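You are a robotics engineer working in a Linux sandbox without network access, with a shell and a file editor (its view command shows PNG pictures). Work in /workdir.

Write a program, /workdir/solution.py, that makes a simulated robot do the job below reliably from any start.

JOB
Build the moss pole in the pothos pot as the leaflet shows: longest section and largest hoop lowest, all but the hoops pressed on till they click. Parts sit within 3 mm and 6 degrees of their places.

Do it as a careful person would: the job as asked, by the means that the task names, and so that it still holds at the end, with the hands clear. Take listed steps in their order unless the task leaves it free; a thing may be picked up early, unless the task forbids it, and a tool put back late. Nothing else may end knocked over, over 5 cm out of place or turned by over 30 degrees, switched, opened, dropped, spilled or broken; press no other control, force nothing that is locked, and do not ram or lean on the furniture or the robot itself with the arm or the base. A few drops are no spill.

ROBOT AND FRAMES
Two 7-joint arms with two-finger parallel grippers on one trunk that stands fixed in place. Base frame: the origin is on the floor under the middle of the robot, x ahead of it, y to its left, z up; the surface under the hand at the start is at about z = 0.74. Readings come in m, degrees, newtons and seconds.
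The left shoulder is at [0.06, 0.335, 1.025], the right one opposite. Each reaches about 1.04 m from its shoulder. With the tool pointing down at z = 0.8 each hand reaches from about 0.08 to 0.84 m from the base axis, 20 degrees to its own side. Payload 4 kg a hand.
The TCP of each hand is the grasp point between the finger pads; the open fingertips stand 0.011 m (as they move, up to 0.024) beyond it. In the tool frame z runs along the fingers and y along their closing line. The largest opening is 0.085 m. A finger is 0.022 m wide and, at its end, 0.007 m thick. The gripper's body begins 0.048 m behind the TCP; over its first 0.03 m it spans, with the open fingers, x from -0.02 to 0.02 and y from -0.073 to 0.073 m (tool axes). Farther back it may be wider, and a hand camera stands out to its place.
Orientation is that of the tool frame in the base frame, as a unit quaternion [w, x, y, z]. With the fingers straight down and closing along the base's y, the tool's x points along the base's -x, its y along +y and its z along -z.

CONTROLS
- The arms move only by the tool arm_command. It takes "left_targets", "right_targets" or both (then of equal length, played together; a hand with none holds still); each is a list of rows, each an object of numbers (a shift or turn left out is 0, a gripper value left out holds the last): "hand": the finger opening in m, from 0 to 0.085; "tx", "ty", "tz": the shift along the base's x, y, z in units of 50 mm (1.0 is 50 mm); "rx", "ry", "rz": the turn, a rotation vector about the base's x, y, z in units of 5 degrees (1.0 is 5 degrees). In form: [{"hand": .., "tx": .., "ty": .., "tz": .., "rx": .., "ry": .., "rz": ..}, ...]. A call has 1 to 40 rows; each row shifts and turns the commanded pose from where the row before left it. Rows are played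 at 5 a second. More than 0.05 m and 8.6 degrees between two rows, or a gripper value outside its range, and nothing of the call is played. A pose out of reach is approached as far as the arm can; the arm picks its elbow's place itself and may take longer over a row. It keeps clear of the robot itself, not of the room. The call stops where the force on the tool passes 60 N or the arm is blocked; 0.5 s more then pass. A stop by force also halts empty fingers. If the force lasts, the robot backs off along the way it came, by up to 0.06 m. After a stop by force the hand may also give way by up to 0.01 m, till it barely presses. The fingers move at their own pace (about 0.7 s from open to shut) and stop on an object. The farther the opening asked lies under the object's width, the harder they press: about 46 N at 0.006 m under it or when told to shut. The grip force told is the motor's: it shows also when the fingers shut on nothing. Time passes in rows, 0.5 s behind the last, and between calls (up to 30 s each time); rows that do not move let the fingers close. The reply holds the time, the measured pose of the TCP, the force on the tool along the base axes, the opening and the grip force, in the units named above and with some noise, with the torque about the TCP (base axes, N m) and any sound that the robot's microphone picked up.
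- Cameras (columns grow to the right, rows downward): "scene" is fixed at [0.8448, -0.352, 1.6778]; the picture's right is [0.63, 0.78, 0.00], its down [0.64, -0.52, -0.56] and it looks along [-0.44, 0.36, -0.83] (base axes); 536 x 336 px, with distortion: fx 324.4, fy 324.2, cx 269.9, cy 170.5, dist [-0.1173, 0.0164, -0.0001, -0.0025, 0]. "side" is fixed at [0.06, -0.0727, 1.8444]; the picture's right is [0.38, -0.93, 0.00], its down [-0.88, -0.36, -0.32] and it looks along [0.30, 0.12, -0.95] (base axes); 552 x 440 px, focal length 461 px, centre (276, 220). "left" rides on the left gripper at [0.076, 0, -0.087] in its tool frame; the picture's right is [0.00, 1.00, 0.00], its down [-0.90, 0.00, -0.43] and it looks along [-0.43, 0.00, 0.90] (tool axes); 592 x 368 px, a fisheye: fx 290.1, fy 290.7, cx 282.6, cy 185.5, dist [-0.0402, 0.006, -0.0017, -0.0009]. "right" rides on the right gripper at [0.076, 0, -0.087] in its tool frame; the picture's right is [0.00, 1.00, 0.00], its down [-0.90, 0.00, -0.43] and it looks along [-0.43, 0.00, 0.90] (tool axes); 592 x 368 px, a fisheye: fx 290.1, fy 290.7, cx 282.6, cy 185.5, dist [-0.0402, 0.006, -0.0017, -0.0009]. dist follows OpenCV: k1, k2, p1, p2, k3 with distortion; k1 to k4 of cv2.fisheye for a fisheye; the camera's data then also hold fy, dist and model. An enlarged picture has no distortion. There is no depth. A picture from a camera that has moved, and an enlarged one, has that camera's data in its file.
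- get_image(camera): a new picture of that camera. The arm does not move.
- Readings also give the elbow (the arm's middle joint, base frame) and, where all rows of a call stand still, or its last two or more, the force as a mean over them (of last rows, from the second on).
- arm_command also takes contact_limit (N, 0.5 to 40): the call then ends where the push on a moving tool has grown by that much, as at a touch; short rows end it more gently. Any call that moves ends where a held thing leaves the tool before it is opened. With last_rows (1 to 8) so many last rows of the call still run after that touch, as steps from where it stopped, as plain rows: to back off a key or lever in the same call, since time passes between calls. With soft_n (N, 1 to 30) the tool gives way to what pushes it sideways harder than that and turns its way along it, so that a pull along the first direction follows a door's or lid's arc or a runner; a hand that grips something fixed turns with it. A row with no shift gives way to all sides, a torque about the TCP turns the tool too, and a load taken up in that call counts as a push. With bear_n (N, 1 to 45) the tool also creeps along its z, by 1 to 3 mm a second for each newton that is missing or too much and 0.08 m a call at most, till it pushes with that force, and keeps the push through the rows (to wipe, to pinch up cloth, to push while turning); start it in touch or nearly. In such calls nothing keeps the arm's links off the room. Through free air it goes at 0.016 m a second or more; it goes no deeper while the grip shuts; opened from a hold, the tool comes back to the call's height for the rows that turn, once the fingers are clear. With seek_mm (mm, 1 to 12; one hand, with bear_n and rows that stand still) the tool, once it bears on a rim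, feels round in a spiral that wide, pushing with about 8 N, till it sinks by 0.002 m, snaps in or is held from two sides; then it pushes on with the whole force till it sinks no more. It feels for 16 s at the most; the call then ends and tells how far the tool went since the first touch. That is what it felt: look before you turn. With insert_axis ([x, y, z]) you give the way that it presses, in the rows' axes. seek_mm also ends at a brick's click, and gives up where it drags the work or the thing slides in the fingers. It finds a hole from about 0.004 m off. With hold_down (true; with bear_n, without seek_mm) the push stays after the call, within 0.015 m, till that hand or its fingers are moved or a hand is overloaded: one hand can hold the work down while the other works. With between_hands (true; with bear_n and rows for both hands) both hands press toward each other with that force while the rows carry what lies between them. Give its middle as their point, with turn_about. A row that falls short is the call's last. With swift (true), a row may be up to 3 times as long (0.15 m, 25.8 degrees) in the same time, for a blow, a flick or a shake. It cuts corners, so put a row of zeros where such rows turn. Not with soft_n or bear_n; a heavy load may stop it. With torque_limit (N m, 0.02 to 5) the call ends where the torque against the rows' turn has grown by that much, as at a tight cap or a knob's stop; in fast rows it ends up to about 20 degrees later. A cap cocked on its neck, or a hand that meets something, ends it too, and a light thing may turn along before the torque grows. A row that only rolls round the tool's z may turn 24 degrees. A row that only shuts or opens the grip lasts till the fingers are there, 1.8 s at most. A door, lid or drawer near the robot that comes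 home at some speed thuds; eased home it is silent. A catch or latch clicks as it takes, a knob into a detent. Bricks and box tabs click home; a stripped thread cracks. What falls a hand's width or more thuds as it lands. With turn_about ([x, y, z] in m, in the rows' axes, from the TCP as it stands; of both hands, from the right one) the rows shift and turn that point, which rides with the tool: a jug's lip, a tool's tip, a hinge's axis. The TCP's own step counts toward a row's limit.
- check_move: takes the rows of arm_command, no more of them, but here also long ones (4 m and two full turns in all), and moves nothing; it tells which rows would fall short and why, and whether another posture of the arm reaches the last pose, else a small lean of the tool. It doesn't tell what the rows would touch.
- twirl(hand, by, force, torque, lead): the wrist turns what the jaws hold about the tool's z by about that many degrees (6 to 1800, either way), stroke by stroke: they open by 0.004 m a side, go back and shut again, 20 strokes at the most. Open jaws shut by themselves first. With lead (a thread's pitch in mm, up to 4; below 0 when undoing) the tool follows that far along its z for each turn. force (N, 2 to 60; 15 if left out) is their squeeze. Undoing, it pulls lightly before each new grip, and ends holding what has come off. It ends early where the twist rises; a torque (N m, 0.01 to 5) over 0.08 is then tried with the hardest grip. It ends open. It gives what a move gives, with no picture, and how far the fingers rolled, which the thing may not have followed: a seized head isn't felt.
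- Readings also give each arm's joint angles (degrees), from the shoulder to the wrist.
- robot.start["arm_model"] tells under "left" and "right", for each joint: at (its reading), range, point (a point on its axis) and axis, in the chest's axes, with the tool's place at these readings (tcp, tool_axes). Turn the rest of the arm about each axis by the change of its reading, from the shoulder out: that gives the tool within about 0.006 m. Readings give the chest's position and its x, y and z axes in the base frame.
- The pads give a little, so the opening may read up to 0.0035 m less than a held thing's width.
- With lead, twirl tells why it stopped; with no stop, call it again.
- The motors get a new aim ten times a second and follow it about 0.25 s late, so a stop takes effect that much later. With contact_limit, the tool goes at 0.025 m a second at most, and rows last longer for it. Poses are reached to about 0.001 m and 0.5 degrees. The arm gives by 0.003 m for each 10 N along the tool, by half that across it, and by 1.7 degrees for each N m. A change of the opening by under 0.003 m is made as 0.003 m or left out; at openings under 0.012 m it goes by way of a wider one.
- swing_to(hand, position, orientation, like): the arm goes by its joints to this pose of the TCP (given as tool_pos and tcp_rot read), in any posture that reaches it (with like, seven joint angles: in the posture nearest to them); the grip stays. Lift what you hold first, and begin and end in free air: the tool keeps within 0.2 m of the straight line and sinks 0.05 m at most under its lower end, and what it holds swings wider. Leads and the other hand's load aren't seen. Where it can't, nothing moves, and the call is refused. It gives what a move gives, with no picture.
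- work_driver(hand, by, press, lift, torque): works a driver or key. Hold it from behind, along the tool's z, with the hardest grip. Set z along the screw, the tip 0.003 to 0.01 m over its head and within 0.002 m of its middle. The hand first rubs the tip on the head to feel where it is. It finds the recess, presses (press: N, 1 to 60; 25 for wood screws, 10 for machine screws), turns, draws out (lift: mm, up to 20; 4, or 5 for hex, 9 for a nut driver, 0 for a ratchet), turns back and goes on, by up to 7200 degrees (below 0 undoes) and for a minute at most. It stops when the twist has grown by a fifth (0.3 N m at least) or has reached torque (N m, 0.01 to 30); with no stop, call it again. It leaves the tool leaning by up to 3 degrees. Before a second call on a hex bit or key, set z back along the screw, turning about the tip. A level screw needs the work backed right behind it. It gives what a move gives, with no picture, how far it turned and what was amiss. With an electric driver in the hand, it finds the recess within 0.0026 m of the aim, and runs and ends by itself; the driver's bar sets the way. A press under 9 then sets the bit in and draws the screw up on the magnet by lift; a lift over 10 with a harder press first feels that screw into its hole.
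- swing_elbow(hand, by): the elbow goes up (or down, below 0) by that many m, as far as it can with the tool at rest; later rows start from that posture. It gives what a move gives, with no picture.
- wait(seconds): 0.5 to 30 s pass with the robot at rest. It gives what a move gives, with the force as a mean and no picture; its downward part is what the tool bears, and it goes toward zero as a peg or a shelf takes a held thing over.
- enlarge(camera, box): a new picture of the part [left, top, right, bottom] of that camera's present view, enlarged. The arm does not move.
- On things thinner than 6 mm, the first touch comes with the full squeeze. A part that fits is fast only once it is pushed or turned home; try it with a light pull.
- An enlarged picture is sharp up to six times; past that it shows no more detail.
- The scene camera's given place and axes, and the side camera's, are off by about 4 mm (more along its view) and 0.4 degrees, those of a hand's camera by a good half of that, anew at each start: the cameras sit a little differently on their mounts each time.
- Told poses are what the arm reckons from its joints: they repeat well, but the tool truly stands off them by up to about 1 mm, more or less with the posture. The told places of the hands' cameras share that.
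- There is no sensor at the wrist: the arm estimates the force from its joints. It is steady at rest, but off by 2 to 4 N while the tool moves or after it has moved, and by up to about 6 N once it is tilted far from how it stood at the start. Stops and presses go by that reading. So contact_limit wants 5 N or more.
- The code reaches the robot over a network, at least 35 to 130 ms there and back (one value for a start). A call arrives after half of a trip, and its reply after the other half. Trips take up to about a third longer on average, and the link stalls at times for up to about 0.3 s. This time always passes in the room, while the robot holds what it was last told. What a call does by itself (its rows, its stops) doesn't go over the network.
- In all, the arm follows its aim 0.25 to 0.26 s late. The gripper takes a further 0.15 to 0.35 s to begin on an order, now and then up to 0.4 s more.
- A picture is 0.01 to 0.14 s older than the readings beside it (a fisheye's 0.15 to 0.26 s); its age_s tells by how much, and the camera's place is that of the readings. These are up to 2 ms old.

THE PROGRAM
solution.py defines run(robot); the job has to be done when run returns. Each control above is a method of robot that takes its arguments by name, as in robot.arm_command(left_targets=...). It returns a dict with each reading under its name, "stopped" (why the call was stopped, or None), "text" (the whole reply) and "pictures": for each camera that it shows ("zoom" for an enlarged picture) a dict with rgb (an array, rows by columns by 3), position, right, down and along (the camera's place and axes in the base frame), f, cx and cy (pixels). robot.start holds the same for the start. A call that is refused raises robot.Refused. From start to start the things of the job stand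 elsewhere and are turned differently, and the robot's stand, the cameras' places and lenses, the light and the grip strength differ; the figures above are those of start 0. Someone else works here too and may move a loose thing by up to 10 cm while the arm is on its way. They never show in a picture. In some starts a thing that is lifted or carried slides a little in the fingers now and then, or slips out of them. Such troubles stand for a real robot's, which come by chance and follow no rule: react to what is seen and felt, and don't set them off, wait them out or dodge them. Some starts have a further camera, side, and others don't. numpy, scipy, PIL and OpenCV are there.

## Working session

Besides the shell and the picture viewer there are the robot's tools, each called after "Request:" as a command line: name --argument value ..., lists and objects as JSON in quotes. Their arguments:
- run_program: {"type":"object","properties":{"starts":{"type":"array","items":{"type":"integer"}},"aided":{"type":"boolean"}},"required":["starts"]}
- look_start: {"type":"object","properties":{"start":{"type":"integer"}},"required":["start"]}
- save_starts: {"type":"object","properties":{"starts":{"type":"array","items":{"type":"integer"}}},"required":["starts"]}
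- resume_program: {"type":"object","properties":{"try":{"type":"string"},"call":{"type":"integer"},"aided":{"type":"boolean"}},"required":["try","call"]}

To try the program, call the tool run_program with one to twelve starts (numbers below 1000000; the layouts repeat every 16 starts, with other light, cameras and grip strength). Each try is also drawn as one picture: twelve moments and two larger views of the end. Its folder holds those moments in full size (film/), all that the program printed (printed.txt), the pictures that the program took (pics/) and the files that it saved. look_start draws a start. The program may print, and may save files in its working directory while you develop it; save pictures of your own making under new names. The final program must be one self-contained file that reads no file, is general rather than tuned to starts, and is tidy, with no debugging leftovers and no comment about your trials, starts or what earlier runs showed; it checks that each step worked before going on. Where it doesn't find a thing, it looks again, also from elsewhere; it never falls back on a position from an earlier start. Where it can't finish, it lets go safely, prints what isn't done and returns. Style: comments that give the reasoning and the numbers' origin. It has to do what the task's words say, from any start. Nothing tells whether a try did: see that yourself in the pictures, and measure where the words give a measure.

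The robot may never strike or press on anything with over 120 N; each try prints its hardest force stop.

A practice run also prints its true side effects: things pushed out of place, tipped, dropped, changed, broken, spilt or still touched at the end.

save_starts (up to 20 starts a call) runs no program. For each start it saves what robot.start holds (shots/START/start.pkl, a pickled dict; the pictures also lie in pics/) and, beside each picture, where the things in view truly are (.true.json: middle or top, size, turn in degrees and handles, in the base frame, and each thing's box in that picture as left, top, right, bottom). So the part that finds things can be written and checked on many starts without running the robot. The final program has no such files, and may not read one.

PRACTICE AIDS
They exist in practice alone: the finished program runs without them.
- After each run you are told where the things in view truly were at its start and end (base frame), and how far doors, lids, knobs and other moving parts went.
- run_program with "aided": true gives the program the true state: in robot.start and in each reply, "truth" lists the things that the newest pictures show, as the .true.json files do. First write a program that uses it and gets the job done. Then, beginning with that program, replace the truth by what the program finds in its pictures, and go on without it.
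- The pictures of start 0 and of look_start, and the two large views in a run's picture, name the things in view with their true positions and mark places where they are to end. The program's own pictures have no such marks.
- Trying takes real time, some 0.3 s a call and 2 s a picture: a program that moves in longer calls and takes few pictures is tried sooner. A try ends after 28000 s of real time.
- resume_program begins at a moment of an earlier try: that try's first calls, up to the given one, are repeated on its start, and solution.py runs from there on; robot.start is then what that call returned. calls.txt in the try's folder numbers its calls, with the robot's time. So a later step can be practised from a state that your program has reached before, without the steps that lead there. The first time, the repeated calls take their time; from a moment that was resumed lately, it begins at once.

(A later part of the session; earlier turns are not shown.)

```bash
cd /workdir; cat src/g_room.py src/h_hands.py src/i_plan.py
```

```text
# ---------------------------------------------------------------- what is in the way

CORNERS = np.array(list(itertools.product((0, 3), (1, 4), (2, 5))))


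class Room:
    """The table, the wall on its right, the things of the job and all else that stands about."""
    TALL = 1.02    # what lies beyond the survey counts as standing as tall as the leaflet

    def __init__(self):
        self.things = {}                  # name: (solid, pose)
        self.clutter = np.zeros((0, 3))
        self.ground = None
        self.surveyed = 0.92              # how far from the robot's axis the survey is trusted
        self.wall = (-EY, 0.46)           # till it is seen: just beyond the right shoulder's sweep

    def floor(self, points):
        """The height of table or board under the points; before the survey, that of the leaves."""
        if self.ground is None:
            return np.where(points[:, 0] < 0.8, 0.9, np.inf)
        near = np.where(self.ground.at(self.ground.near_board, points), BOARD_Z, TABLE_Z)
        return np.where(np.hypot(points[:, 0], points[:, 1]) < self.surveyed, near, self.TALL)

    def points(self, without=None, cell=4 * MM):
        skins = [pose.outer(solid.skin) for name, (solid, pose) in self.things.items()
                 if name != without]
        return thinned(np.concatenate([self.clutter, *skins]), cell)

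    def hand_gap(self, tool, opening, points, load=None):
        """The least clearance of the hand and its load, up to 3 cm. The pads may come 4 mm
        nearer to the table than to other things, since flat parts are taken close above it."""
        boxes = np.vstack([finger_boxes(opening), WRIST_BOXES])
        local = tool.inner(points)
        near = ((local > [-0.085, -0.105, -0.39]) & (local < [0.13, 0.105, 0.055])).all(1)
        inset = boxes[:, :6] + boxes[:, 6:] * [1, 1, 1, -1, -1, -1]
        corners = tool.outer(inset[:, CORNERS].reshape(-1, 3))
        rounding = np.repeat(boxes[:, 6], len(CORNERS))
        gaps = [0.03, box_distance(local[near], boxes),
                (corners[:, 2] - rounding - self.floor(corners) + 4 * MM * (rounding == 0)).min(),
                (self.wall[1] - corners @ self.wall[0] - rounding).min()]
        if load is not None:
            solid, grip = load
            held = tool @ grip
            skin = held.outer(solid.skin[::7])
            gaps += [solid.distance(held.inner(points)).min(initial=1),
                     (skin[:, 2] - self.floor(skin)).min(),
                     (self.wall[1] - skin @ self.wall[0]).min()]
        return min(gaps)

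# ---------------------------------------------------------------- moving and looking

class Hands:
    """Both arms: their readings, moves that keep clear of the room, and their cameras."""
    REST = {"left": Pose([0.32, 0.50, 1.12], axes(-UP, heading(25))),
            "right": Pose([0.35, -0.33, 1.12], axes(-UP, EX))}

    def __init__(self, robot, room):
        self.robot, self.room, self.state = robot, room, robot.start
        self.arms = {hand: Arm(hand, self.state["chest position"]) for hand in HANDS}
        self.lens = {hand: self.state["pictures"][hand] for hand in HANDS}
        self.grey = {hand: table_grey([self.lens[hand]["rgb"]]) for hand in HANDS}
        self.mount_error = {hand: np.zeros(3) for hand in HANDS}
        self.load = {hand: None for hand in HANDS}
        self.bodies = {hand: self._rest_of_robot(hand) for hand in HANDS}
        self.clicks = 0
        self.rng = np.random.default_rng(0)

    def call(self, control, **arguments):
        reply = getattr(self.robot, control)(**arguments)
        if "left_tool_pos" in reply:
            self.state = reply
        self.clicks += str(reply.get("heard", "")).count("snap")
        return reply

    def tool(self, hand):
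        w, x, y, z = self.state[hand + "_tcp_rot"]
        return Pose(self.state[hand + "_tool_pos"], Rotation.from_quat([x, y, z, w]).as_matrix())

    def joints(self, hand):
        return np.array(self.state[hand + "_joint angles"], float)

    def opening(self, hand):
        return min(self.state[hand + "_width"], FULL_OPENING)

    def force(self, hand):
        return np.array(self.state[hand + "_force"], float)

    # ---- clearance

    def _rest_of_robot(self, hand, other_joints=None):
        """Centre lines of the other arm (at rest, unless its joints are given), of the two
        pedestals and of the camera mast."""
        other = other_hand(hand)
        arm = self.arms[other]
        tool, elbow, wrist = arm.forward(arm.posture(self.REST[other]) if other_joints is None
                                         else other_joints)
        own = self.arms[hand].shoulder
        lines = [(arm.shoulder, elbow), (elbow, wrist), (wrist, tool.p),
                 (tool.outer([0, -0.03, -0.06]), tool.outer([0, 0.03, -0.06])),
                 (tool.outer([0, 0, -0.12]), tool.outer([0.05, 0, -0.12])),
                 (arm.shoulder, arm.shoulder - UP * 0.3), (own, own - UP * 0.3),
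                 (UP * 0.75, UP * 1.6)]
        return np.concatenate([np.linspace(a, b, int(np.linalg.norm(b - a) / 0.04) + 2)
                               for a, b in lines])

    def arm_gap(self, hand, joints, points, body=None):
        """The clearance of the arm's links from the room and from the rest of the robot,
        less 15 mm: the arm picks its elbow's place itself."""
        tool, elbow, wrist = self.arms[hand].forward(joints)
        body = self.bodies[hand] if body is None else body
        normal, distance = self.room.wall
        links = min(distance - normal @ elbow, elbow[2] - 1.0,
                    segment_distance(points[points[:, 2] > wrist[2] - 0.15], elbow, wrist)
                    .min(initial=1),
                    segment_distance(body, elbow, wrist).min() - Arm.RADIUS) - Arm.RADIUS
        boxes = np.vstack([finger_boxes(FULL_OPENING), WRIST_BOXES])
        return min(links, box_distance(tool.inner(body), boxes) - Arm.RADIUS) - 0.015

    def ease(self, hand, path, points, opening, load=None, gap=0.012):
        """How easily the hand passes through these poses: 1 with the wanted gap all round
        and 20 degrees to spare at each joint, 0 or less if it touches or cannot reach."""
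        arm, least, before = self.arms[hand], 1.0, None
        for tool in path:
            joints = arm.posture(tool)
            if joints is None or (before is not None and np.abs(joints - before).max() > 45):
                return 0.0
            before = joints
            least = min(least, arm.spare(joints) / 20,
                        self.room.hand_gap(tool, opening, points, load) / gap)
            if least <= 0:
                return 0.0
        return min(least, self.arm_gap(hand, before, points) / gap)

    # ---- moves

    def glide(self, hand, goal, step=0.025, opening=None, **options):
        """Go straight, by step for each row. Returns why the move was stopped, or None."""
        tool = self.tool(hand)
        shift = goal.p - tool.p
        twist = Rotation.from_matrix(goal.R @ tool.R.T).as_rotvec(degrees=True)
        count = int(np.clip(max(np.linalg.norm(shift) / step, np.linalg.norm(twist) / 5), 0, 39)) + 1
        row = dict(zip(("tx", "ty", "tz", "rx", "ry", "rz"),
                       (np.r_[shift / 0.05, twist / 5] / count).tolist()))
        if opening is not None:
            row["hand"] = float(opening)
        return self.call("arm_command", **{hand + "_targets": [row] * count}, **options)["stopped"]

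    def settle(self, hand, goal):
        """Go straight and make up for what the arm's friction left over."""
        for _ in range(4):
            if self.glide(hand, goal):
                raise Setback("the %s hand was stopped" % hand)
            if np.linalg.norm(self.tool(hand).p - goal.p) < 0.25 * MM:
                return

    def set_opening(self, hand, opening):
        self.call("arm_command", **{hand + "_targets": [{"hand": float(opening)}]})

    def _route(self, hand, goal):
        """Joint postures that lead to the goal's, with clear straight lines between them."""
        arm, start = self.arms[hand], self.joints(hand)
        points = self.room.points(cell=8 * MM)
        body = self._rest_of_robot(hand, self.joints(other_hand(hand)))

        def clearance(joints):
            tool = arm.forward(joints)[0]
            return tool, min(self.room.hand_gap(tool, self.opening(hand), points, self.load[hand]),
                             self.arm_gap(hand, joints, points, body))

        ends = [clearance(start), clearance(goal)]

        def is_clear(stops):
            path = np.concatenate([np.linspace(a, b, int(np.abs(b - a).max() / 2.5) + 2)[1:]
                                   for a, b in zip(stops, stops[1:])])
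            for joints in self.rng.permutation(path):
                tool, gap = clearance(joints)
                # 3 cm on the way, less close to an end that has less.
                wanted = min(0.03, *(g - 4 * MM + 0.1 * np.linalg.norm(tool.p - end.p)
                                     for end, g in ends))
                if gap < wanted or tool.z[2] > 0.3:
                    return False
            return True

        def length(stops):
            return np.linalg.norm(np.diff(stops, axis=0) * [3, 4, 2, 3, 1, 2, 1], axis=1).sum()

        def lifted(end, by):
            """Above an end of the way, and drawn in towards the shoulder to stay in reach."""
            inwards = (arm.shoulder - end.p) * [1, 1, 0]
            postures = (arm.posture(end.shifted(UP * by + inwards * share)) for share in (0, 0.1, 0.2))
            return [joints for joints in postures if joints is not None][:1]

        for by in (0, 0.05, 0.12, 0.2):
            stops = [start, *(via for end, _ in ends if by for via in lifted(end, by)), goal]
            if is_clear(stops):
                return stops
        for vias, scatter in ((1, 15), (2, 15), (1, 35), (2, 35), (3, 25)):
            routes = []
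            for _ in range(250):
                shares = np.sort(self.rng.random((vias, 1)), axis=0)
                noise = self.rng.normal(size=(vias, 7)) * scatter * [1, 1, 0, 1, 1, 1, 1]
                middle = np.clip(start + shares * (goal - start) + noise, arm.LOW + 6, arm.HIGH - 6)
                routes.append([start, *middle, goal])
            for stops in sorted(routes, key=length):
                if is_clear(stops):
                    return stops
        raise Setback("no clear way for the %s arm" % hand)

    def travel(self, hand, goal):
        """Swing to a pose in free air, in legs short enough to stay on the checked route."""
        arm = self.arms[hand]
        posture = arm.posture(goal)
        if posture is None:
            raise Setback("out of the %s arm's reach" % hand)
        if np.abs(posture - self.joints(hand)).max() < 0.5:
            return
        stops = self._route(hand, posture)
        for a, b in zip(stops, stops[1:]):
            legs = int(np.abs((b - a) / [45, 35, 60, 45, 70, 45, 100]).max()) + 1
            ends = np.linspace(a, b, legs + 1)
            for start, end in zip(ends, ends[1:]):
                stopped = self._swing(hand, start, end)
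                if stopped:
                    raise Setback("the %s arm was %s" % (hand, stopped))

    def _swing(self, hand, start, end):
        """One leg. If the arm's own planner declines it, short straight moves follow it."""
        arm = self.arms[hand]
        pose = arm.forward(end)[0]
        x, y, z, w = Rotation.from_matrix(pose.R).as_quat().tolist()
        try:
            return self.call("swing_to", hand=hand, position=pose.p.tolist(),
                             orientation=[w, x, y, z], like=end.tolist())["stopped"]
        except self.robot.Refused:
            for joints in np.linspace(start, end, 5)[1:]:
                pose = arm.forward(joints)[0]
                stopped = self.glide(hand, pose)
                if stopped or np.linalg.norm(self.tool(hand).p - pose.p) > 0.01:
                    return stopped or "held back by its own limits"
        return None

    def rest(self, hand):
        self.travel(hand, self.REST[hand])

    # ---- pictures

    def view(self, hand, tool):
        """What the hand's camera would have in view with the tool at that pose."""
        camera = tool @ Pose(CAMERA_AT + self.mount_error[hand], CAMERA_AXES)
        return Picture(self.lens[hand], camera, tool, self.opening(hand), self.load[hand])

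    def photo(self, hand, subject=None):
        """The whole view, or one enlarged to hold the subject's points."""
        self.call("wait", seconds=0.5)    # the arm lags 0.25 s and a picture is as old again
        view = self.view(hand, self.tool(hand))
        if subject is None:
            lens = self.call("get_image", camera=hand)["pictures"][hand]
        else:
            pixels = np.clip(view.pixels(subject), 0, view.size)
            middle = (pixels.min(0) + pixels.max(0)) / 2
            half = np.clip(np.ptp(pixels, axis=0).max() * 0.55 + 14, 50, 180)
            box = np.r_[np.maximum(middle - half, 0), np.minimum(middle + half, view.size)]
            lens = self.call("enlarge", camera=hand, box=box.astype(int).tolist())["pictures"]["zoom"]
        return self.develop(hand, lens, view)

    def develop(self, hand, lens, view):
        """A camera's picture, corrected for its colour cast and its seat on the mount."""
        camera = Pose(lens["position"] + view.tool.R @ self.mount_error[hand],
                      np.column_stack([lens["right"], lens["down"], lens["along"]]))
        return Picture(lens, camera, view.tool, view.opening, view.load,
                       np.float32(lens["rgb"] / self.grey[hand]))

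    def calibrate(self, hand, views, pad_views):
        """Take the camera's grey from views of the table, and its seat from the open pads."""
        self.grey[hand] = table_grey([view.lens["rgb"] for view in views])
        pads = [self.develop(hand, view.lens, view).in_hand() for view in pad_views]
        for view in pads:
            view.opening = None    # the fingers are the subject here, not in the way
        self.mount_error[hand] -= fit(OpenPads, pads[0].tool, pads, 6 * MM, 4 * MM, 0.01).pose.p

    def vantages(self, hand, R, name, solid, pose, nearest):
        """Up to three tool poses with these axes that show the solid from different sides,
        and the share of it that they show. With equal axes, the camera's errors shift all
        views alike."""
        points = self.room.points(cell=6 * MM)
        blockers = cKDTree(self.room.points(without=name))
        middle, options = pose.along(solid.height * 0.7), []
        for distance, right, up in itertools.product(
                nearest + np.array([0, 0.05, 0.11]), (-0.55, -0.28, 0, 0.28, 0.55), (-0.1, 0.15, 0.4)):
            way = unit(R @ CAMERA_AXES @ [right, -up, 1])
            eye = middle - way * distance
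            tool = Pose(eye - R @ CAMERA_AT, R)
            if self.ease(hand, [tool], points, self.opening(hand), self.load[hand], 0.03) < 0.5:
                continue
            marks = pose.outer(solid.contour(pose.inner(eye), 0.01)[0][::2])
            rays = marks[:, None] + unit(eye - marks)[:, None] * np.arange(0.012, 0.15, 5 * MM)[:, None]
            blocked = (blockers.query(rays, distance_upper_bound=4 * MM)[0] < 1).any(1)
            options.append(((self.view(hand, tool).shows(marks) & ~blocked).mean(), distance, way, tool))
        chosen = []

        def worth(option):
            apart = min([25] + [angle(option[2], other[2]) for other in chosen])
            return option[0] * apart / np.sqrt(option[1])

        while len(chosen) < min(3, len(options)):
            chosen.append(max(options, key=worth))
        return [option[3] for option in chosen], sum(option[0] for option in chosen) / 3


def other_hand(hand):
    return HANDS[1 - HANDS.index(hand)]


def tool_for_camera(place, along, outward):
    """The tool pose that puts the camera at a place, looking along a direction, with the top
    of its picture outward."""
    camera = Pose(place, axes(along, np.cross(along, outward)))
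    return camera @ Pose(CAMERA_AT, CAMERA_AXES).inverse()



# ---------------------------------------------------------------- choosing grasps

PAD_HALF = 0.011     # half a finger's width
PAD_OVER = 0.012     # how far the fingertips pass the point where they cross a part's axis
APPROACH = 0.06      # the straight way in to a part, and out with it
HOVER = 0.035        # a part's foot waits this far above the pole's top

Pick = namedtuple("Pick", "merit hand grip hold way_out")


def hold_for(grip, lean, side, roll):
    """The tool's pose in the part's frame. It leans from the axis towards the heading roll
    and closes across it; side is 1 with the camera towards the part's top, else -1."""
    z, a = -leaning(lean, roll), np.radians(lean)
    height = grip.low + PAD_OVER * abs(np.cos(a)) + PAD_HALF * np.sin(a)
    return Pose(UP * height + z * (PAD_OVER - tip_reach(grip.width)),
                axes(z, side * leaning(lean - 90, roll)))


def way(tool, direction, *distances):
    return [tool.shifted(direction * distance) for distance in distances]


class Planner:
    """Finds ways to take one part and bring it to its seat on the pole.

    whim is the weight of chance in the choices; raised after a setback, it keeps the same
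    failing choice from coming up again and again.
    """

    def __init__(self, hands, part, seat, pole_top, whim):
        self.hands, self.room, self.part, self.seat = hands, hands.room, part, seat
        self.rise = pole_top + HOVER - seat.p[2]
        self.points = self.room.points(without=part.name)
        self.chance = lambda: whim * hands.rng.random()
        self.settings = {}

    def _around(self, place):
        return self.points[np.linalg.norm((self.points - place)[:, :2], axis=1) < 0.36]

    def in_sight(self, grip, hold):
        """Whether the hand's camera sees half the outline of the part so held. With less,
        its tilt in the fingers cannot be told."""
        points, _, _, behind, ahead = self.part.solid.contour(hold.outer(CAMERA_AT), 3 * MM)
        outline = hold.inner(points[(behind == ANY) | (ahead == ANY)])
        return hand_hides(CAMERA_AT, outline, grip.width, None).mean() < 0.5

    def setting(self, hand, grip, hold):
        """The easiest way to lower the part so held onto the pole: (ease, tool at the seat)."""
        points, best = self._around(self.seat.p), (0.0, 0.0, None)
        points = points[points[:, 2] > (self.seat @ hold).p[2] - 0.15]
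        arm = self.hands.arms[hand]
        for yaw in np.arange(0, 360, 15) if self.in_sight(grip, hold) else []:
            tool = Pose(self.seat.p, turn(UP, yaw)) @ hold
            ease = self.hands.ease(hand, way(tool, UP, self.part.short, self.rise + 0.02),
                                   points, grip.width + grip.slack, gap=0.015)
            if ease > 0:
                spare = arm.spare(arm.posture(tool.shifted(UP * self.part.short)))
                best = max(best, (ease * (1 + spare / 300 - self.chance() / 4), ease, tool),
                           key=lambda option: option[0])
        return best[1:]

    def _grasps(self, pose):
        """All grasps worth trying on the part as it lies, the most liked first."""
        part, grasps = self.part, []
        # A hand that reaches across the body crowds the other arm and the pole.
        across = {"left": -pose.p[1], "right": pose.p[1]}
        liking = {hand: -2.5 * max(across[hand], 0) - self.chance() for hand in HANDS}
        for (rank, grip), side in itertools.product(enumerate(part.grips), (1, -1)):
            for lean, roll in itertools.product(grip.leans, np.arange(0, 360, 15)):
                hold = hold_for(grip, lean, side, roll)
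                R = pose.R @ hold.R
                off_spokes = abs(np.sin(np.radians(roll))) if part.solid.ring is not None else 0
                if R[2, 2] > -0.4 or abs(R[2, 1]) > 0.55 or off_spokes > 0.55:
                    continue
                # Best are level jaws, and a camera that sees the part from its side.
                sight = angle(hold.outer(CAMERA_AT) - UP * grip.low, UP)
                fondness = (0.5 * ramp(sight, 10, 35) - 0.15 * rank - abs(R[2, 1])
                            - 0.3 * off_spokes - lean / 300 - self.chance())
                grasps += [(Pick(fondness + liking[hand], hand, grip, hold, None), (hand, rank, lean, side))
                           for hand in HANDS]
        return sorted(grasps, key=lambda grasp: -grasp[0].merit)

    def _exit(self, hand, tool, hold, width, points):
        """The straight way out with the part: upwards if that is clear, else slantwise.
        What touches the part from below or beside does not count."""
        pose = tool @ hold.inverse()
        solid = self.part.solid
        touching = (solid.distance(pose.inner(points)) < 8 * MM) & (
            points[:, 2] < solid.span(pose)[:, 2].max())
        best = (0.0, None)
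        for direction in (UP, -tool.z, *(leaning(45, towards) for towards in range(0, 360, 45))):
            ease = self.hands.ease(hand, way(tool, direction, 0.02, 0.04, APPROACH, APPROACH + 0.02),
                                   points[~touching], width, (solid, hold.inverse()), 8 * MM)
            best = max(best, (ease, direction), key=lambda option: option[0])
            if ease > 0.5:
                break
        return best

    def pick(self, pose, onto_pole=True, enough=np.inf):
        """The best grasp on the part at a pose, if need be one that also sets it on; or None.
        Each stage that is not wholly easy lowers a grasp's merit."""
        points, best = self._around(pose.p), None
        for (merit, hand, grip, hold, _), kind in self._grasps(pose):
            if best and best.merit > min(enough, merit):
                break
            if onto_pole and self.settings.get(kind, 1) < 0.3:
                continue
            tool = pose @ hold
            eases = [self.hands.ease(hand, way(tool, -tool.z, 0, 0.02, 0.04, APPROACH), points,
                                     grip.width + grip.slack, gap=0.01)]
            if onto_pole and eases[0] > 0.25:
                if kind not in self.settings:
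                    self.settings[kind] = self.setting(hand, grip, hold)[0]
                eases.append(self.settings[kind])
            if min(eases) <= 0.25 or (best and merit + np.log(eases).sum() < best.merit):
                continue
            ease, way_out = self._exit(hand, tool, hold, grip.width, points)
            eases += [ease, self.hands.ease(hand, [tool], points, grip.width, gap=6 * MM)]
            if min(eases) > 0.25 and (not best or merit + np.log(eases).sum() > best.merit):
                best = Pick(merit + np.log(eases).sum(), hand, grip, hold, way_out)
        return best

    def parking(self, hand, grip, hold):
        """The tool pose that lays the part so held on flat, free ground, turned so that it
        can be taken from there onto the pole; or None."""
        ground, solid, rng = self.room.ground, self.part.solid, self.hands.rng
        resting = [Pose(np.zeros(3), axes(leaning(self.part.tilts[0], 0)) @ turn(UP, roll))
                   for roll in range(0, 360, 5)]
        resting = min(resting, key=lambda pose: (pose @ hold).z[2])
        skin = resting.outer(solid.skin)
        resting = resting.shifted(-np.r_[resting.along(solid.height / 2)[:2], skin[:, 2].min()])
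        size = np.linalg.norm(resting.outer(solid.skin)[:, :2], axis=1).max()

        places = ground.all_places(0.0)[::6, ::6].reshape(-1, 3)
        places[:, 2] = self.room.floor(places)
        free = cKDTree(self.points[:, :2]).query(places[:, :2])[0] - size
        # Well back from the table's edge, since a round part may roll.
        fit_to_use = ((ground.at(ground.to_edge, places) > size * 0.8) & (free > 0.015)
                      & (places @ ground.front[0] > ground.front[1] + size + 0.04)
                      & (places[:, 2] <= BOARD_Z))
        rank = (np.minimum(free, 0.07) - 0.15 * np.linalg.norm(places - self.seat.p, axis=1)
                + 0.01 * rng.random(len(places)))
        best, tried = (-np.inf, None), 0
        for place in places[fit_to_use][np.argsort(-rank[fit_to_use])][::3]:
            for yaw in rng.permutation(np.arange(0, 360, 30))[:6]:
                pose = Pose(place, turn(UP, yaw)) @ resting
                tool = pose @ hold
                path = way(tool, -tool.z, APPROACH, 0.03, 0) + way(tool, UP, 0.03, APPROACH)
                if self.hands.ease(hand, path, self._around(place), grip.width + grip.slack, gap=0.01) < 0.5:
                    continue
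                onward = self.pick(pose, enough=-0.3)
                best = max(best, (onward.merit if onward else -9, tool), key=lambda option: option[0])
                tried += 1
                if best[0] > -0.3 or tried > 60 or (tried > 20 and best[0] > -1.5):
                    return best[1]
        return best[1]

    def pressing(self, pose):
        """The hand and the tool pose that put the fingertips on the part's top; or None.
        A leaning tool presses with the lower edge of its tips."""
        hands, part, options = self.hands, self.part, []
        points = self.points[self.points[:, 2] > pose.p[2] - 0.05]
        for hand, lean, yaw in itertools.product(HANDS, (0, 10, -10, 18, -18, 26, -26), range(0, 360, 30)):
            R = axes(-leaning(lean, yaw), leaning(lean + 90, yaw))
            edge = [np.sign(lean) * (PAD_HALF - MM), 0, tip_reach(part.press)]
            tool = Pose(pose.along(part.fitted.height) - R @ edge, R)
            ease = hands.ease(hand, way(tool, UP, -5 * MM, 0.05), points, part.press)
            if ease > 0.25:
                effort = np.abs(hands.arms[hand].posture(tool) - hands.joints(hand)).max()
                options.append((ease - abs(lean) / 60 - effort / 1000 - self.chance() / 4, hand, tool))
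        return max(options, key=lambda option: option[0])[1:] if options else None
```

```bash
cd /workdir; cat src/j_job.py
```

```text
# ---------------------------------------------------------------- the job

# The survey: camera rows (x, lean of the view outwards) and each hand's columns (y). Every
# place on the table then shows in about six views from 0.46 m.
ROWS = ((0.38, -15), (0.47, -12), (0.56, -3), (0.65, 8))
COLUMNS = {"right": (-0.33, -0.17, -0.01), "left": (0.14, 0.32, 0.5)}
TOUCH = 8.0          # N; the force reading is off by up to 4 N while the tool moves
FULL_PRESS = 52.0    # N; push fits take up to 45 N, and moves stop by themselves at 60 N
ATTEMPTS = 9         # for each part


class Job:
    def __init__(self, robot):
        self.room = Room()
        self.hands = Hands(robot, self.room)
        self.built = [POTHOS]
        self.surveys = 0
        self.in_doubt = True       # whether the room has to be surveyed anew
        self.holding = None        # (hand, grip) while a part is in the fingers
        self.clicks_before = 0     # the count when the part at hand was lowered onto the pole
        self.setbacks = 0          # with the part at hand

    # ---- looking

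    def pose_of(self, part):
        return self.room.things[part.name][1]

    def seat(self):
        """Where the next part belongs."""
        return Pose(self.pose_of(self.built[-1]).along(self.built[-1].seat), np.eye(3))

    def planner(self, part):
        top = self.built[-1]
        return Planner(self.hands, part, self.seat(), self.pose_of(top).p[2] + top.fitted.height,
                       0.05 + 0.2 * self.setbacks)

    def sweep(self, hand, height):
        """The hand's pictures of its half of the table. Each survey looks from other places."""
        hands, views, pad_views = self.hands, [], []
        shift = np.array([0.025, 0.04, 0]) * (0, 1, -1)[self.surveys % 3]
        points = self.room.points(cell=8 * MM)
        hands.rest(other_hand(hand))
        for row, (x, lean) in enumerate(ROWS):
            for y in COLUMNS[hand][::(-1) ** row]:
                tool = tool_for_camera(shift + [x, y, height], -leaning(-lean, 0), EX)
                if hands.ease(hand, [tool], points, hands.opening(hand), hands.load[hand]) <= 0:
                    continue
                hands.travel(hand, tool)
                views.append(hands.photo(hand))
                if self.room.ground is None and row == 2:    # here the pads show against the table
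                    pad_views.append(hands.photo(hand, tool.outer(OpenPads.contour(CAMERA_AT, 0)[0])))
        if pad_views:
            hands.calibrate(hand, views, pad_views)
        return [hands.develop(hand, view.lens, view) for view in views]

    def survey(self, part):
        """Find the pot, the loose parts and all that is in the way."""
        room, height = self.room, 1.2
        if room.ground is not None:    # the fingertips hang 0.125 m under the camera
            height = max(height, self.pose_of(self.built[-1]).p[2] + 0.23)
        views = {hand: self.sweep(hand, height) for hand in COLUMNS}
        self.surveys += 1
        plans = {hand: [Plan(view) for view in views[hand]] for hand in HANDS}
        ground = Ground(plans["left"] + plans["right"])
        loose = [p for p in PARTS if p not in self.built and not (self.holding and p is part)]
        found = spot_all(ground, views["left"] + views["right"], [POTHOS] + loose)
        things = {p.name: (p.solid, found[p.name].pose) for p in loose if p.name in found}
        if POTHOS.name in found:
            foot = np.r_[found[POTHOS.name].pose.p[:2], TABLE_Z]
        elif room.ground is not None:
            foot = self.pose_of(POTHOS).p    # the pole hides much of it; it is checked before use
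        else:
            raise Setback("the pot is not to be seen")
        for built in self.built:
            things[built.name] = (built.fitted, Pose(foot, np.eye(3)))
            foot = foot + UP * built.seat
        room.things, room.ground, room.wall = things, ground, ground.wall
        room.clutter = clutter_points(plans, ground, things)
        room.surveyed = max(0.92, *(np.hypot(*pose.p[:2]) + 0.1 for _, pose in things.values()))
        if not self.holding and part.name not in things:    # then it may be on the pole
            things[part.name] = (part.fitted, self.seat())
        self.in_doubt = False

    def lost(self, what):
        self.in_doubt = True
        return Setback(what)

    def measure(self, part, solid, hand, tools):
        """Take pictures from the tool poses, and set the thing's pose in the room right."""
        pose, pictures = self.pose_of(part), []
        for tool in tools:
            self.hands.travel(hand, tool)
            pictures.append(self.hands.photo(hand, solid.span(pose)))
        pose = find(solid, pose, pictures, part.support, upright=part in self.built)
        if pose is None:
            raise self.lost("the %s is not where it should be" % part.name)
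        if solid.ring is not None:
            pose = along_spokes(solid, pose, pictures)
        self.room.things[part.name] = (solid, pose)

    def inspect(self, part):
        """Measure a thing from close above, with the hand on its side."""
        hands, (solid, pose) = self.hands, self.room.things[part.name]
        hand = "left" if pose.p[1] > 0 else "right"
        hands.rest(other_hand(hand))
        away = np.degrees(np.arctan2(*(pose.p - hands.arms[hand].shoulder)[1::-1]))
        best = ([], 0.0)
        for lean, yaw in itertools.product((0, 20, -20, -45), (0, 50, -50, 90, -90, 180)):
            R = tool_for_camera(pose.p, -leaning(lean, away), heading(away + yaw)).R
            best = max(best, hands.vantages(hand, R, part.name, solid, pose, 0.21),
                       key=lambda option: option[1])
            if best[1] > 0.75:
                break
        self.measure(part, solid, hand, best[0])

    def look_at_pole(self, hand, part):
        """Measure a part on the pole, with the hand turned as it is."""
        tools, _ = self.hands.vantages(hand, self.hands.tool(hand).R, part.name, part.fitted,
                                       self.pose_of(part), 0.15)
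        self.measure(part, part.fitted, hand, tools)

    def check_hold(self, part):
        """Measure how the part sits in the fingers. Returns how far its foot has shifted."""
        hands, (hand, grip), solid = self.hands, self.holding, part.solid
        before, tool, usual = hands.load[hand][1], hands.tool(hand), 0.8 * part.support
        now = find(solid, before, [hands.photo(hand, solid.span(tool @ before)).in_hand()], usual)
        if now is None and hands.opening(hand) > 6 * MM:    # it may have swivelled between the pads
            pads = Pose(UP * (tip_reach(grip.width) - PAD_OVER), np.eye(3))
            guesses = [Pose(pads.p, turn(EY, by)) @ pads.inverse() @ before for by in range(-90, 91, 15)]
            view = hands.photo(hand, np.concatenate([solid.span(tool @ g) for g in guesses])).in_hand()
            best = max((fit(solid, g, [view], 0.012) for g in guesses), key=lambda result: result.support)
            now = find(solid, best.pose, [view], usual)
        if now is None:
            raise Setback("the %s does not show in the fingers" % part.name)
        hands.load[hand] = (solid, now)
        return np.linalg.norm(now.p - before.p)

    # ---- taking and putting down

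    def choose_pick(self, part, pose):
        """A grasp, and whether it is to set the part on. Where none serves well for that, the
        part is first laid down elsewhere.

        The survey makes things up to 10 mm too fat. Where they seem to shut the part in,
        the nearest of their points are left out, and the hand feels its way there.
        """
        room = self.room
        footprint = cKDTree(pose.outer(part.solid.skin)[:, :2])
        for doubt in (0, 0.012, 0.02, 0.03):
            room.clutter = room.clutter[(footprint.query(room.clutter[:, :2])[0] >= doubt)
                                        | (room.clutter[:, 2] > 0.81)]
            planner = self.planner(part)
            direct, any_grasp = planner.pick(pose), planner.pick(pose, onto_pole=False)
            if direct and (any_grasp is None or direct.merit > any_grasp.merit - 1.5):
                return direct, True
            if any_grasp:
                return any_grasp, False
        raise self.lost("no room to grasp the %s" % part.name)

    def take(self, part):
        """Pick the part up. Returns whether the grasp is meant for setting it on."""
        hands, pose = self.hands, self.pose_of(part)
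        (_, hand, grip, hold, way_out), direct = self.choose_pick(part, pose)
        hands.rest(other_hand(hand))
        hands.set_opening(hand, grip.width + grip.slack)
        tool = pose @ hold
        hands.travel(hand, tool.shifted(-tool.z * APPROACH))
        # A last look, since the part may have been moved meanwhile.
        result = fit(part.solid, pose, [hands.photo(hand, part.solid.span(pose))], 5 * MM, MM, 1.5)
        if result.support < 0.45 * part.support:
            raise self.lost("the %s is no longer where it was" % part.name)
        pose, tool = result.pose, result.pose @ hold
        hands.settle(hand, tool.shifted(-tool.z * 0.035))
        blocked = hands.glide(hand, tool, 5 * MM, contact_limit=TOUCH + 2)
        if not blocked or np.linalg.norm(hands.tool(hand).p - tool.p) < 3 * MM:
            hands.set_opening(hand, 0.0)
        if abs(hands.opening(hand) - grip.width) > 4 * MM:
            hands.set_opening(hand, grip.width + grip.slack)
            hands.glide(hand, tool.shifted(-tool.z * APPROACH))
            raise self.lost("the fingers did not get round the %s" % part.name)
        self.holding = (hand, grip)
        hands.load[hand] = (part.solid, hands.tool(hand).inverse() @ pose)
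        del self.room.things[part.name]
        if hands.glide(hand, hands.tool(hand).shifted(way_out * (APPROACH + 0.02)), 0.01):
            raise Setback("lifting the %s was stopped" % part.name)
        return direct

    def let_go(self, part, way_out):
        hands, (hand, grip) = self.hands, self.holding
        self.room.things[part.name] = (part.solid, hands.tool(hand) @ hands.load[hand][1])
        hands.set_opening(hand, min(hands.opening(hand) + grip.slack, FULL_OPENING))
        self.holding = hands.load[hand] = None
        hands.glide(hand, hands.tool(hand).shifted(way_out * APPROACH), 0.012)

    def aim(self, hand, tool, target):
        """The tool pose, turned least from the given one, that brings the load to a target."""
        load = self.hands.load[hand][1]
        R = turn_onto(tool.R @ load.z, target.z) @ tool.R
        return Pose(target.p - R @ load.p, R)

    def lay_down(self, part):
        hands, (hand, grip) = self.hands, self.holding
        load = hands.load[hand][1]
        tool = self.planner(part).parking(hand, grip, load.inverse())
        if tool is None:
            raise self.lost("no free place for the %s" % part.name)
        hands.travel(hand, tool.shifted(UP * APPROACH))
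        hands.glide(hand, tool.shifted(-UP * 4 * MM), 3 * MM, contact_limit=TOUCH - 2)
        self.let_go(part, -tool.z)

    # ---- building

    def measure_seat(self, hand):
        """The next part's seat, as the hand that carries it sees the pole's top."""
        top = self.built[-1]
        before = self.pose_of(top)
        self.look_at_pole(hand, top)
        moved = self.pose_of(top).p - before.p
        for built in self.built[:-1]:
            self.room.things[built.name] = (built.fitted, self.pose_of(built).shifted(moved))
        if np.linalg.norm(moved) > 0.012:    # then its leaves are elsewhere too
            raise self.lost("the pot has been moved")
        return self.seat()

    def set_on(self, part):
        """Lower the held part onto the pole and let go. False if it cannot be, held so."""
        hands, (hand, grip) = self.hands, self.holding
        planner = self.planner(part)
        if planner.in_sight(grip, hands.load[hand][1].inverse()):
            self.check_hold(part)
        ease, tool = planner.setting(hand, grip, hands.load[hand][1].inverse())
        if ease < 0.12:
            return False
        hands.travel(hand, tool.shifted(UP * (planner.rise + 0.02)))
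        self.check_hold(part)
        tool = self.aim(hand, tool, planner.seat)
        hands.travel(hand, tool.shifted(UP * (planner.rise + 0.02)))
        seat = self.measure_seat(hand)
        hands.travel(hand, self.aim(hand, tool, seat).shifted(UP * planner.rise))
        brink = planner.rise - HOVER + 6 * MM    # the foot is then 6 mm above the pole's top
        self.check_hold(part)
        for _ in range(3):    # till it has stopped sliding in the fingers
            hands.settle(hand, self.aim(hand, tool, seat).shifted(UP * brink))
            if self.check_hold(part) < 0.5 * MM:
                break
        tool = self.aim(hand, tool, seat)
        hands.settle(hand, tool.shifted(UP * brink))
        self.clicks_before = hands.clicks
        hands.glide(hand, tool.shifted(UP * (part.short - MM)), 2.5 * MM, contact_limit=TOUCH)
        # On a rim the part stops 7 mm or more above where it should.
        if hands.tool(hand).p[2] - tool.p[2] > part.short + 4.5 * MM:
            hands.glide(hand, tool.shifted(UP * planner.rise), 0.01)
            raise Setback("the %s caught on the pole's top" % part.name)
        self.let_go(part, UP)
        self.room.things[part.name] = (part.fitted, seat)
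        self.look_at_pole(hand, part)
        return True

    def sits_on_pole(self, part):
        """Whether the part has been seen upright on the pole, near enough to be pressed home."""
        pose = self.pose_of(part)
        off = pose.p - self.seat().p
        return (np.hypot(*off[:2]) < 4 * MM and angle(pose.z, UP) < 6
                and -5 * MM < off[2] < part.short + 5 * MM)

    def press(self, part):
        """Press with the fingertips, harder by steps, till the part clicks."""
        hands = self.hands
        choice = self.planner(part).pressing(self.pose_of(part))
        if choice is None:
            raise self.lost("no hand gets at the %s's top" % part.name)
        hand, tool = choice
        hands.rest(other_hand(hand))
        hands.set_opening(hand, part.press)
        hands.travel(hand, tool.shifted(UP * 0.05))
        hands.settle(hand, tool.shifted(UP * 8 * MM))
        unloaded = hands.force(hand)[2]
        hands.glide(hand, tool.shifted(-UP * (part.short + 6 * MM)), 3 * MM, contact_limit=TOUCH - 2)
        for _ in range(24):    # arm and pole give about 1 mm for 2 N
            if hands.clicks > self.clicks_before or abs(hands.force(hand)[2] - unloaded) > FULL_PRESS:
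                break
            if hands.glide(hand, hands.tool(hand).shifted(-UP * 2 * MM)):
                break
        hands.glide(hand, hands.tool(hand).shifted(UP * 0.04), 0.012)
        hands.glide(hand, tool.shifted(UP * 0.05))
        self.look_at_pole(hand, part)
        if hands.clicks == self.clicks_before:
            raise Setback("the %s did not click" % part.name)

    def step(self, part):
        """Do what the part needs next. True once it is home."""
        if self.in_doubt or not (self.holding or part.name in self.room.things):
            self.survey(part)
            if len(self.built) == 1 and not self.holding:
                self.inspect(POTHOS)
        direct = True
        if not self.holding:
            self.inspect(part)
            if not self.sits_on_pole(part):
                direct = self.take(part)
        if self.holding and not (direct and self.set_on(part)):
            self.lay_down(part)
            return False
        if self.sits_on_pole(part) and part.press is not None and self.hands.clicks == self.clicks_before:
            self.press(part)
        return self.sits_on_pole(part)

    def note_a_drop(self):
        if self.holding:
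            hand = self.holding[0]
            self.hands.call("wait", seconds=1.0)
            if self.hands.opening(hand) < 6 * MM:
                self.holding = self.hands.load[hand] = None
                self.in_doubt = True

    def add(self, part):
        self.setbacks, self.clicks_before = 0, self.hands.clicks
        for _ in range(ATTEMPTS):
            try:
                if self.step(part):
                    self.built.append(part)
                    return True
            except Setback as setback:
                print("%s: %s" % (part.name, setback))
                self.setbacks += 1
                self.note_a_drop()
        return False

    def withdraw(self, part):
        """Put down what is still held, and take both hands away."""
        moves = [lambda: self.lay_down(part)] if self.holding else []
        for move in moves + [lambda hand=hand: self.hands.rest(hand) for hand in HANDS]:
            try:
                move()
            except Setback as setback:
                print("while withdrawing: %s" % setback)


def run(robot):
    job = Job(robot)
    for index, part in enumerate(PARTS):
        if not job.add(part):
            print("Not done: " + ", ".join(left.name for left in PARTS[index:]))
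            break
    else:
        print("The moss pole is built.")
    job.withdraw(part)
```

```bash
cd /workdir; ls runs/017_start1 runs/017_start2; cat runs/017_start1/printed.txt; tail -5 runs/017_start1/calls.txt; for s in 2 3 4 5 6 7 8; do echo == $s; cat runs/017_start$s/printed.txt; wc -l runs/017_start$s/log.txt; done
```

```text
runs/017_start1:
calls.txt
film
film.png
pics
printed.txt
solution.py

runs/017_start2:
calls.txt
film
film.png
fits.pkl
log.txt
pics
printed.txt
solution.py
86 104.0 s wait
87 104.0 s get_image
88 106.4 s swing_to
89 107.5 s wait
90 107.5 s get_image
== 2
stake: the pot is not where it should be
stake: the pot is not where it should be
stake: the stake caught on the pole's top
stake: no clear way for the left arm
long section: the stake is not where it should be
long section: the stake is not where it should be
long section: the stake is not where it should be
long section: the stake is not where it should be
long section: the stake is not where it should be
long section: the stake is not where it should be
long section: the stake is not where it should be
long section: the left arm was stopped (left hand): the held thing left the tool; the commanded pose is now the measured one
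short section: the medium hoop is not where it should be
short section: the medium hoop is not where it should be
The moss pole is built.
284 runs/017_start2/log.txt
== 3
long section: the long section is not where it should be
medium section: lifting the medium section was stopped
cup: the cup is no longer where it was
The moss pole is built.
202 runs/017_start3/log.txt
== 4
medium hoop: lifting the medium hoop was stopped
medium hoop: the medium hoop caught on the pole's top
The moss pole is built.
226 runs/017_start4/log.txt
== 5
long section: the stake is not where it should be
long section: the stake is not where it should be
long section: the stake is not where it should be
long section: the stake is not where it should be
long section: the stake is not where it should be
long section: the stake is not where it should be
long section: the stake is not where it should be
long section: the stake is not where it should be
long section: the stake is not where it should be
Not done: long section, large hoop, medium section, medium hoop, short section, small hoop, cup, lid
101 runs/017_start5/log.txt
== 6
The moss pole is built.
181 runs/017_start6/log.txt
== 7
stake: the stake caught on the pole's top
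stake: the pot is not where it should be
stake: the stake is not where it should be
medium section: the medium section caught on the pole's top
short section: the short section caught on the pole's top
small hoop: the fingers did not get round the small hoop
The moss pole is built.
252 runs/017_start7/log.txt
== 8
stake: no clear way for the left arm
stake: no clear way for the left arm
long section: the stake is not where it should be
long section: the stake is not where it should be
long section: the left arm was stopped (left hand): the held thing left the tool; the commanded pose is now the measured one
long section: no clear way for the left arm
long section: the stake is not where it should be
long section: the stake is not where it should be
large hoop: the large hoop is no longer where it was
The moss pole is built.
238 runs/017_start8/log.txt
```

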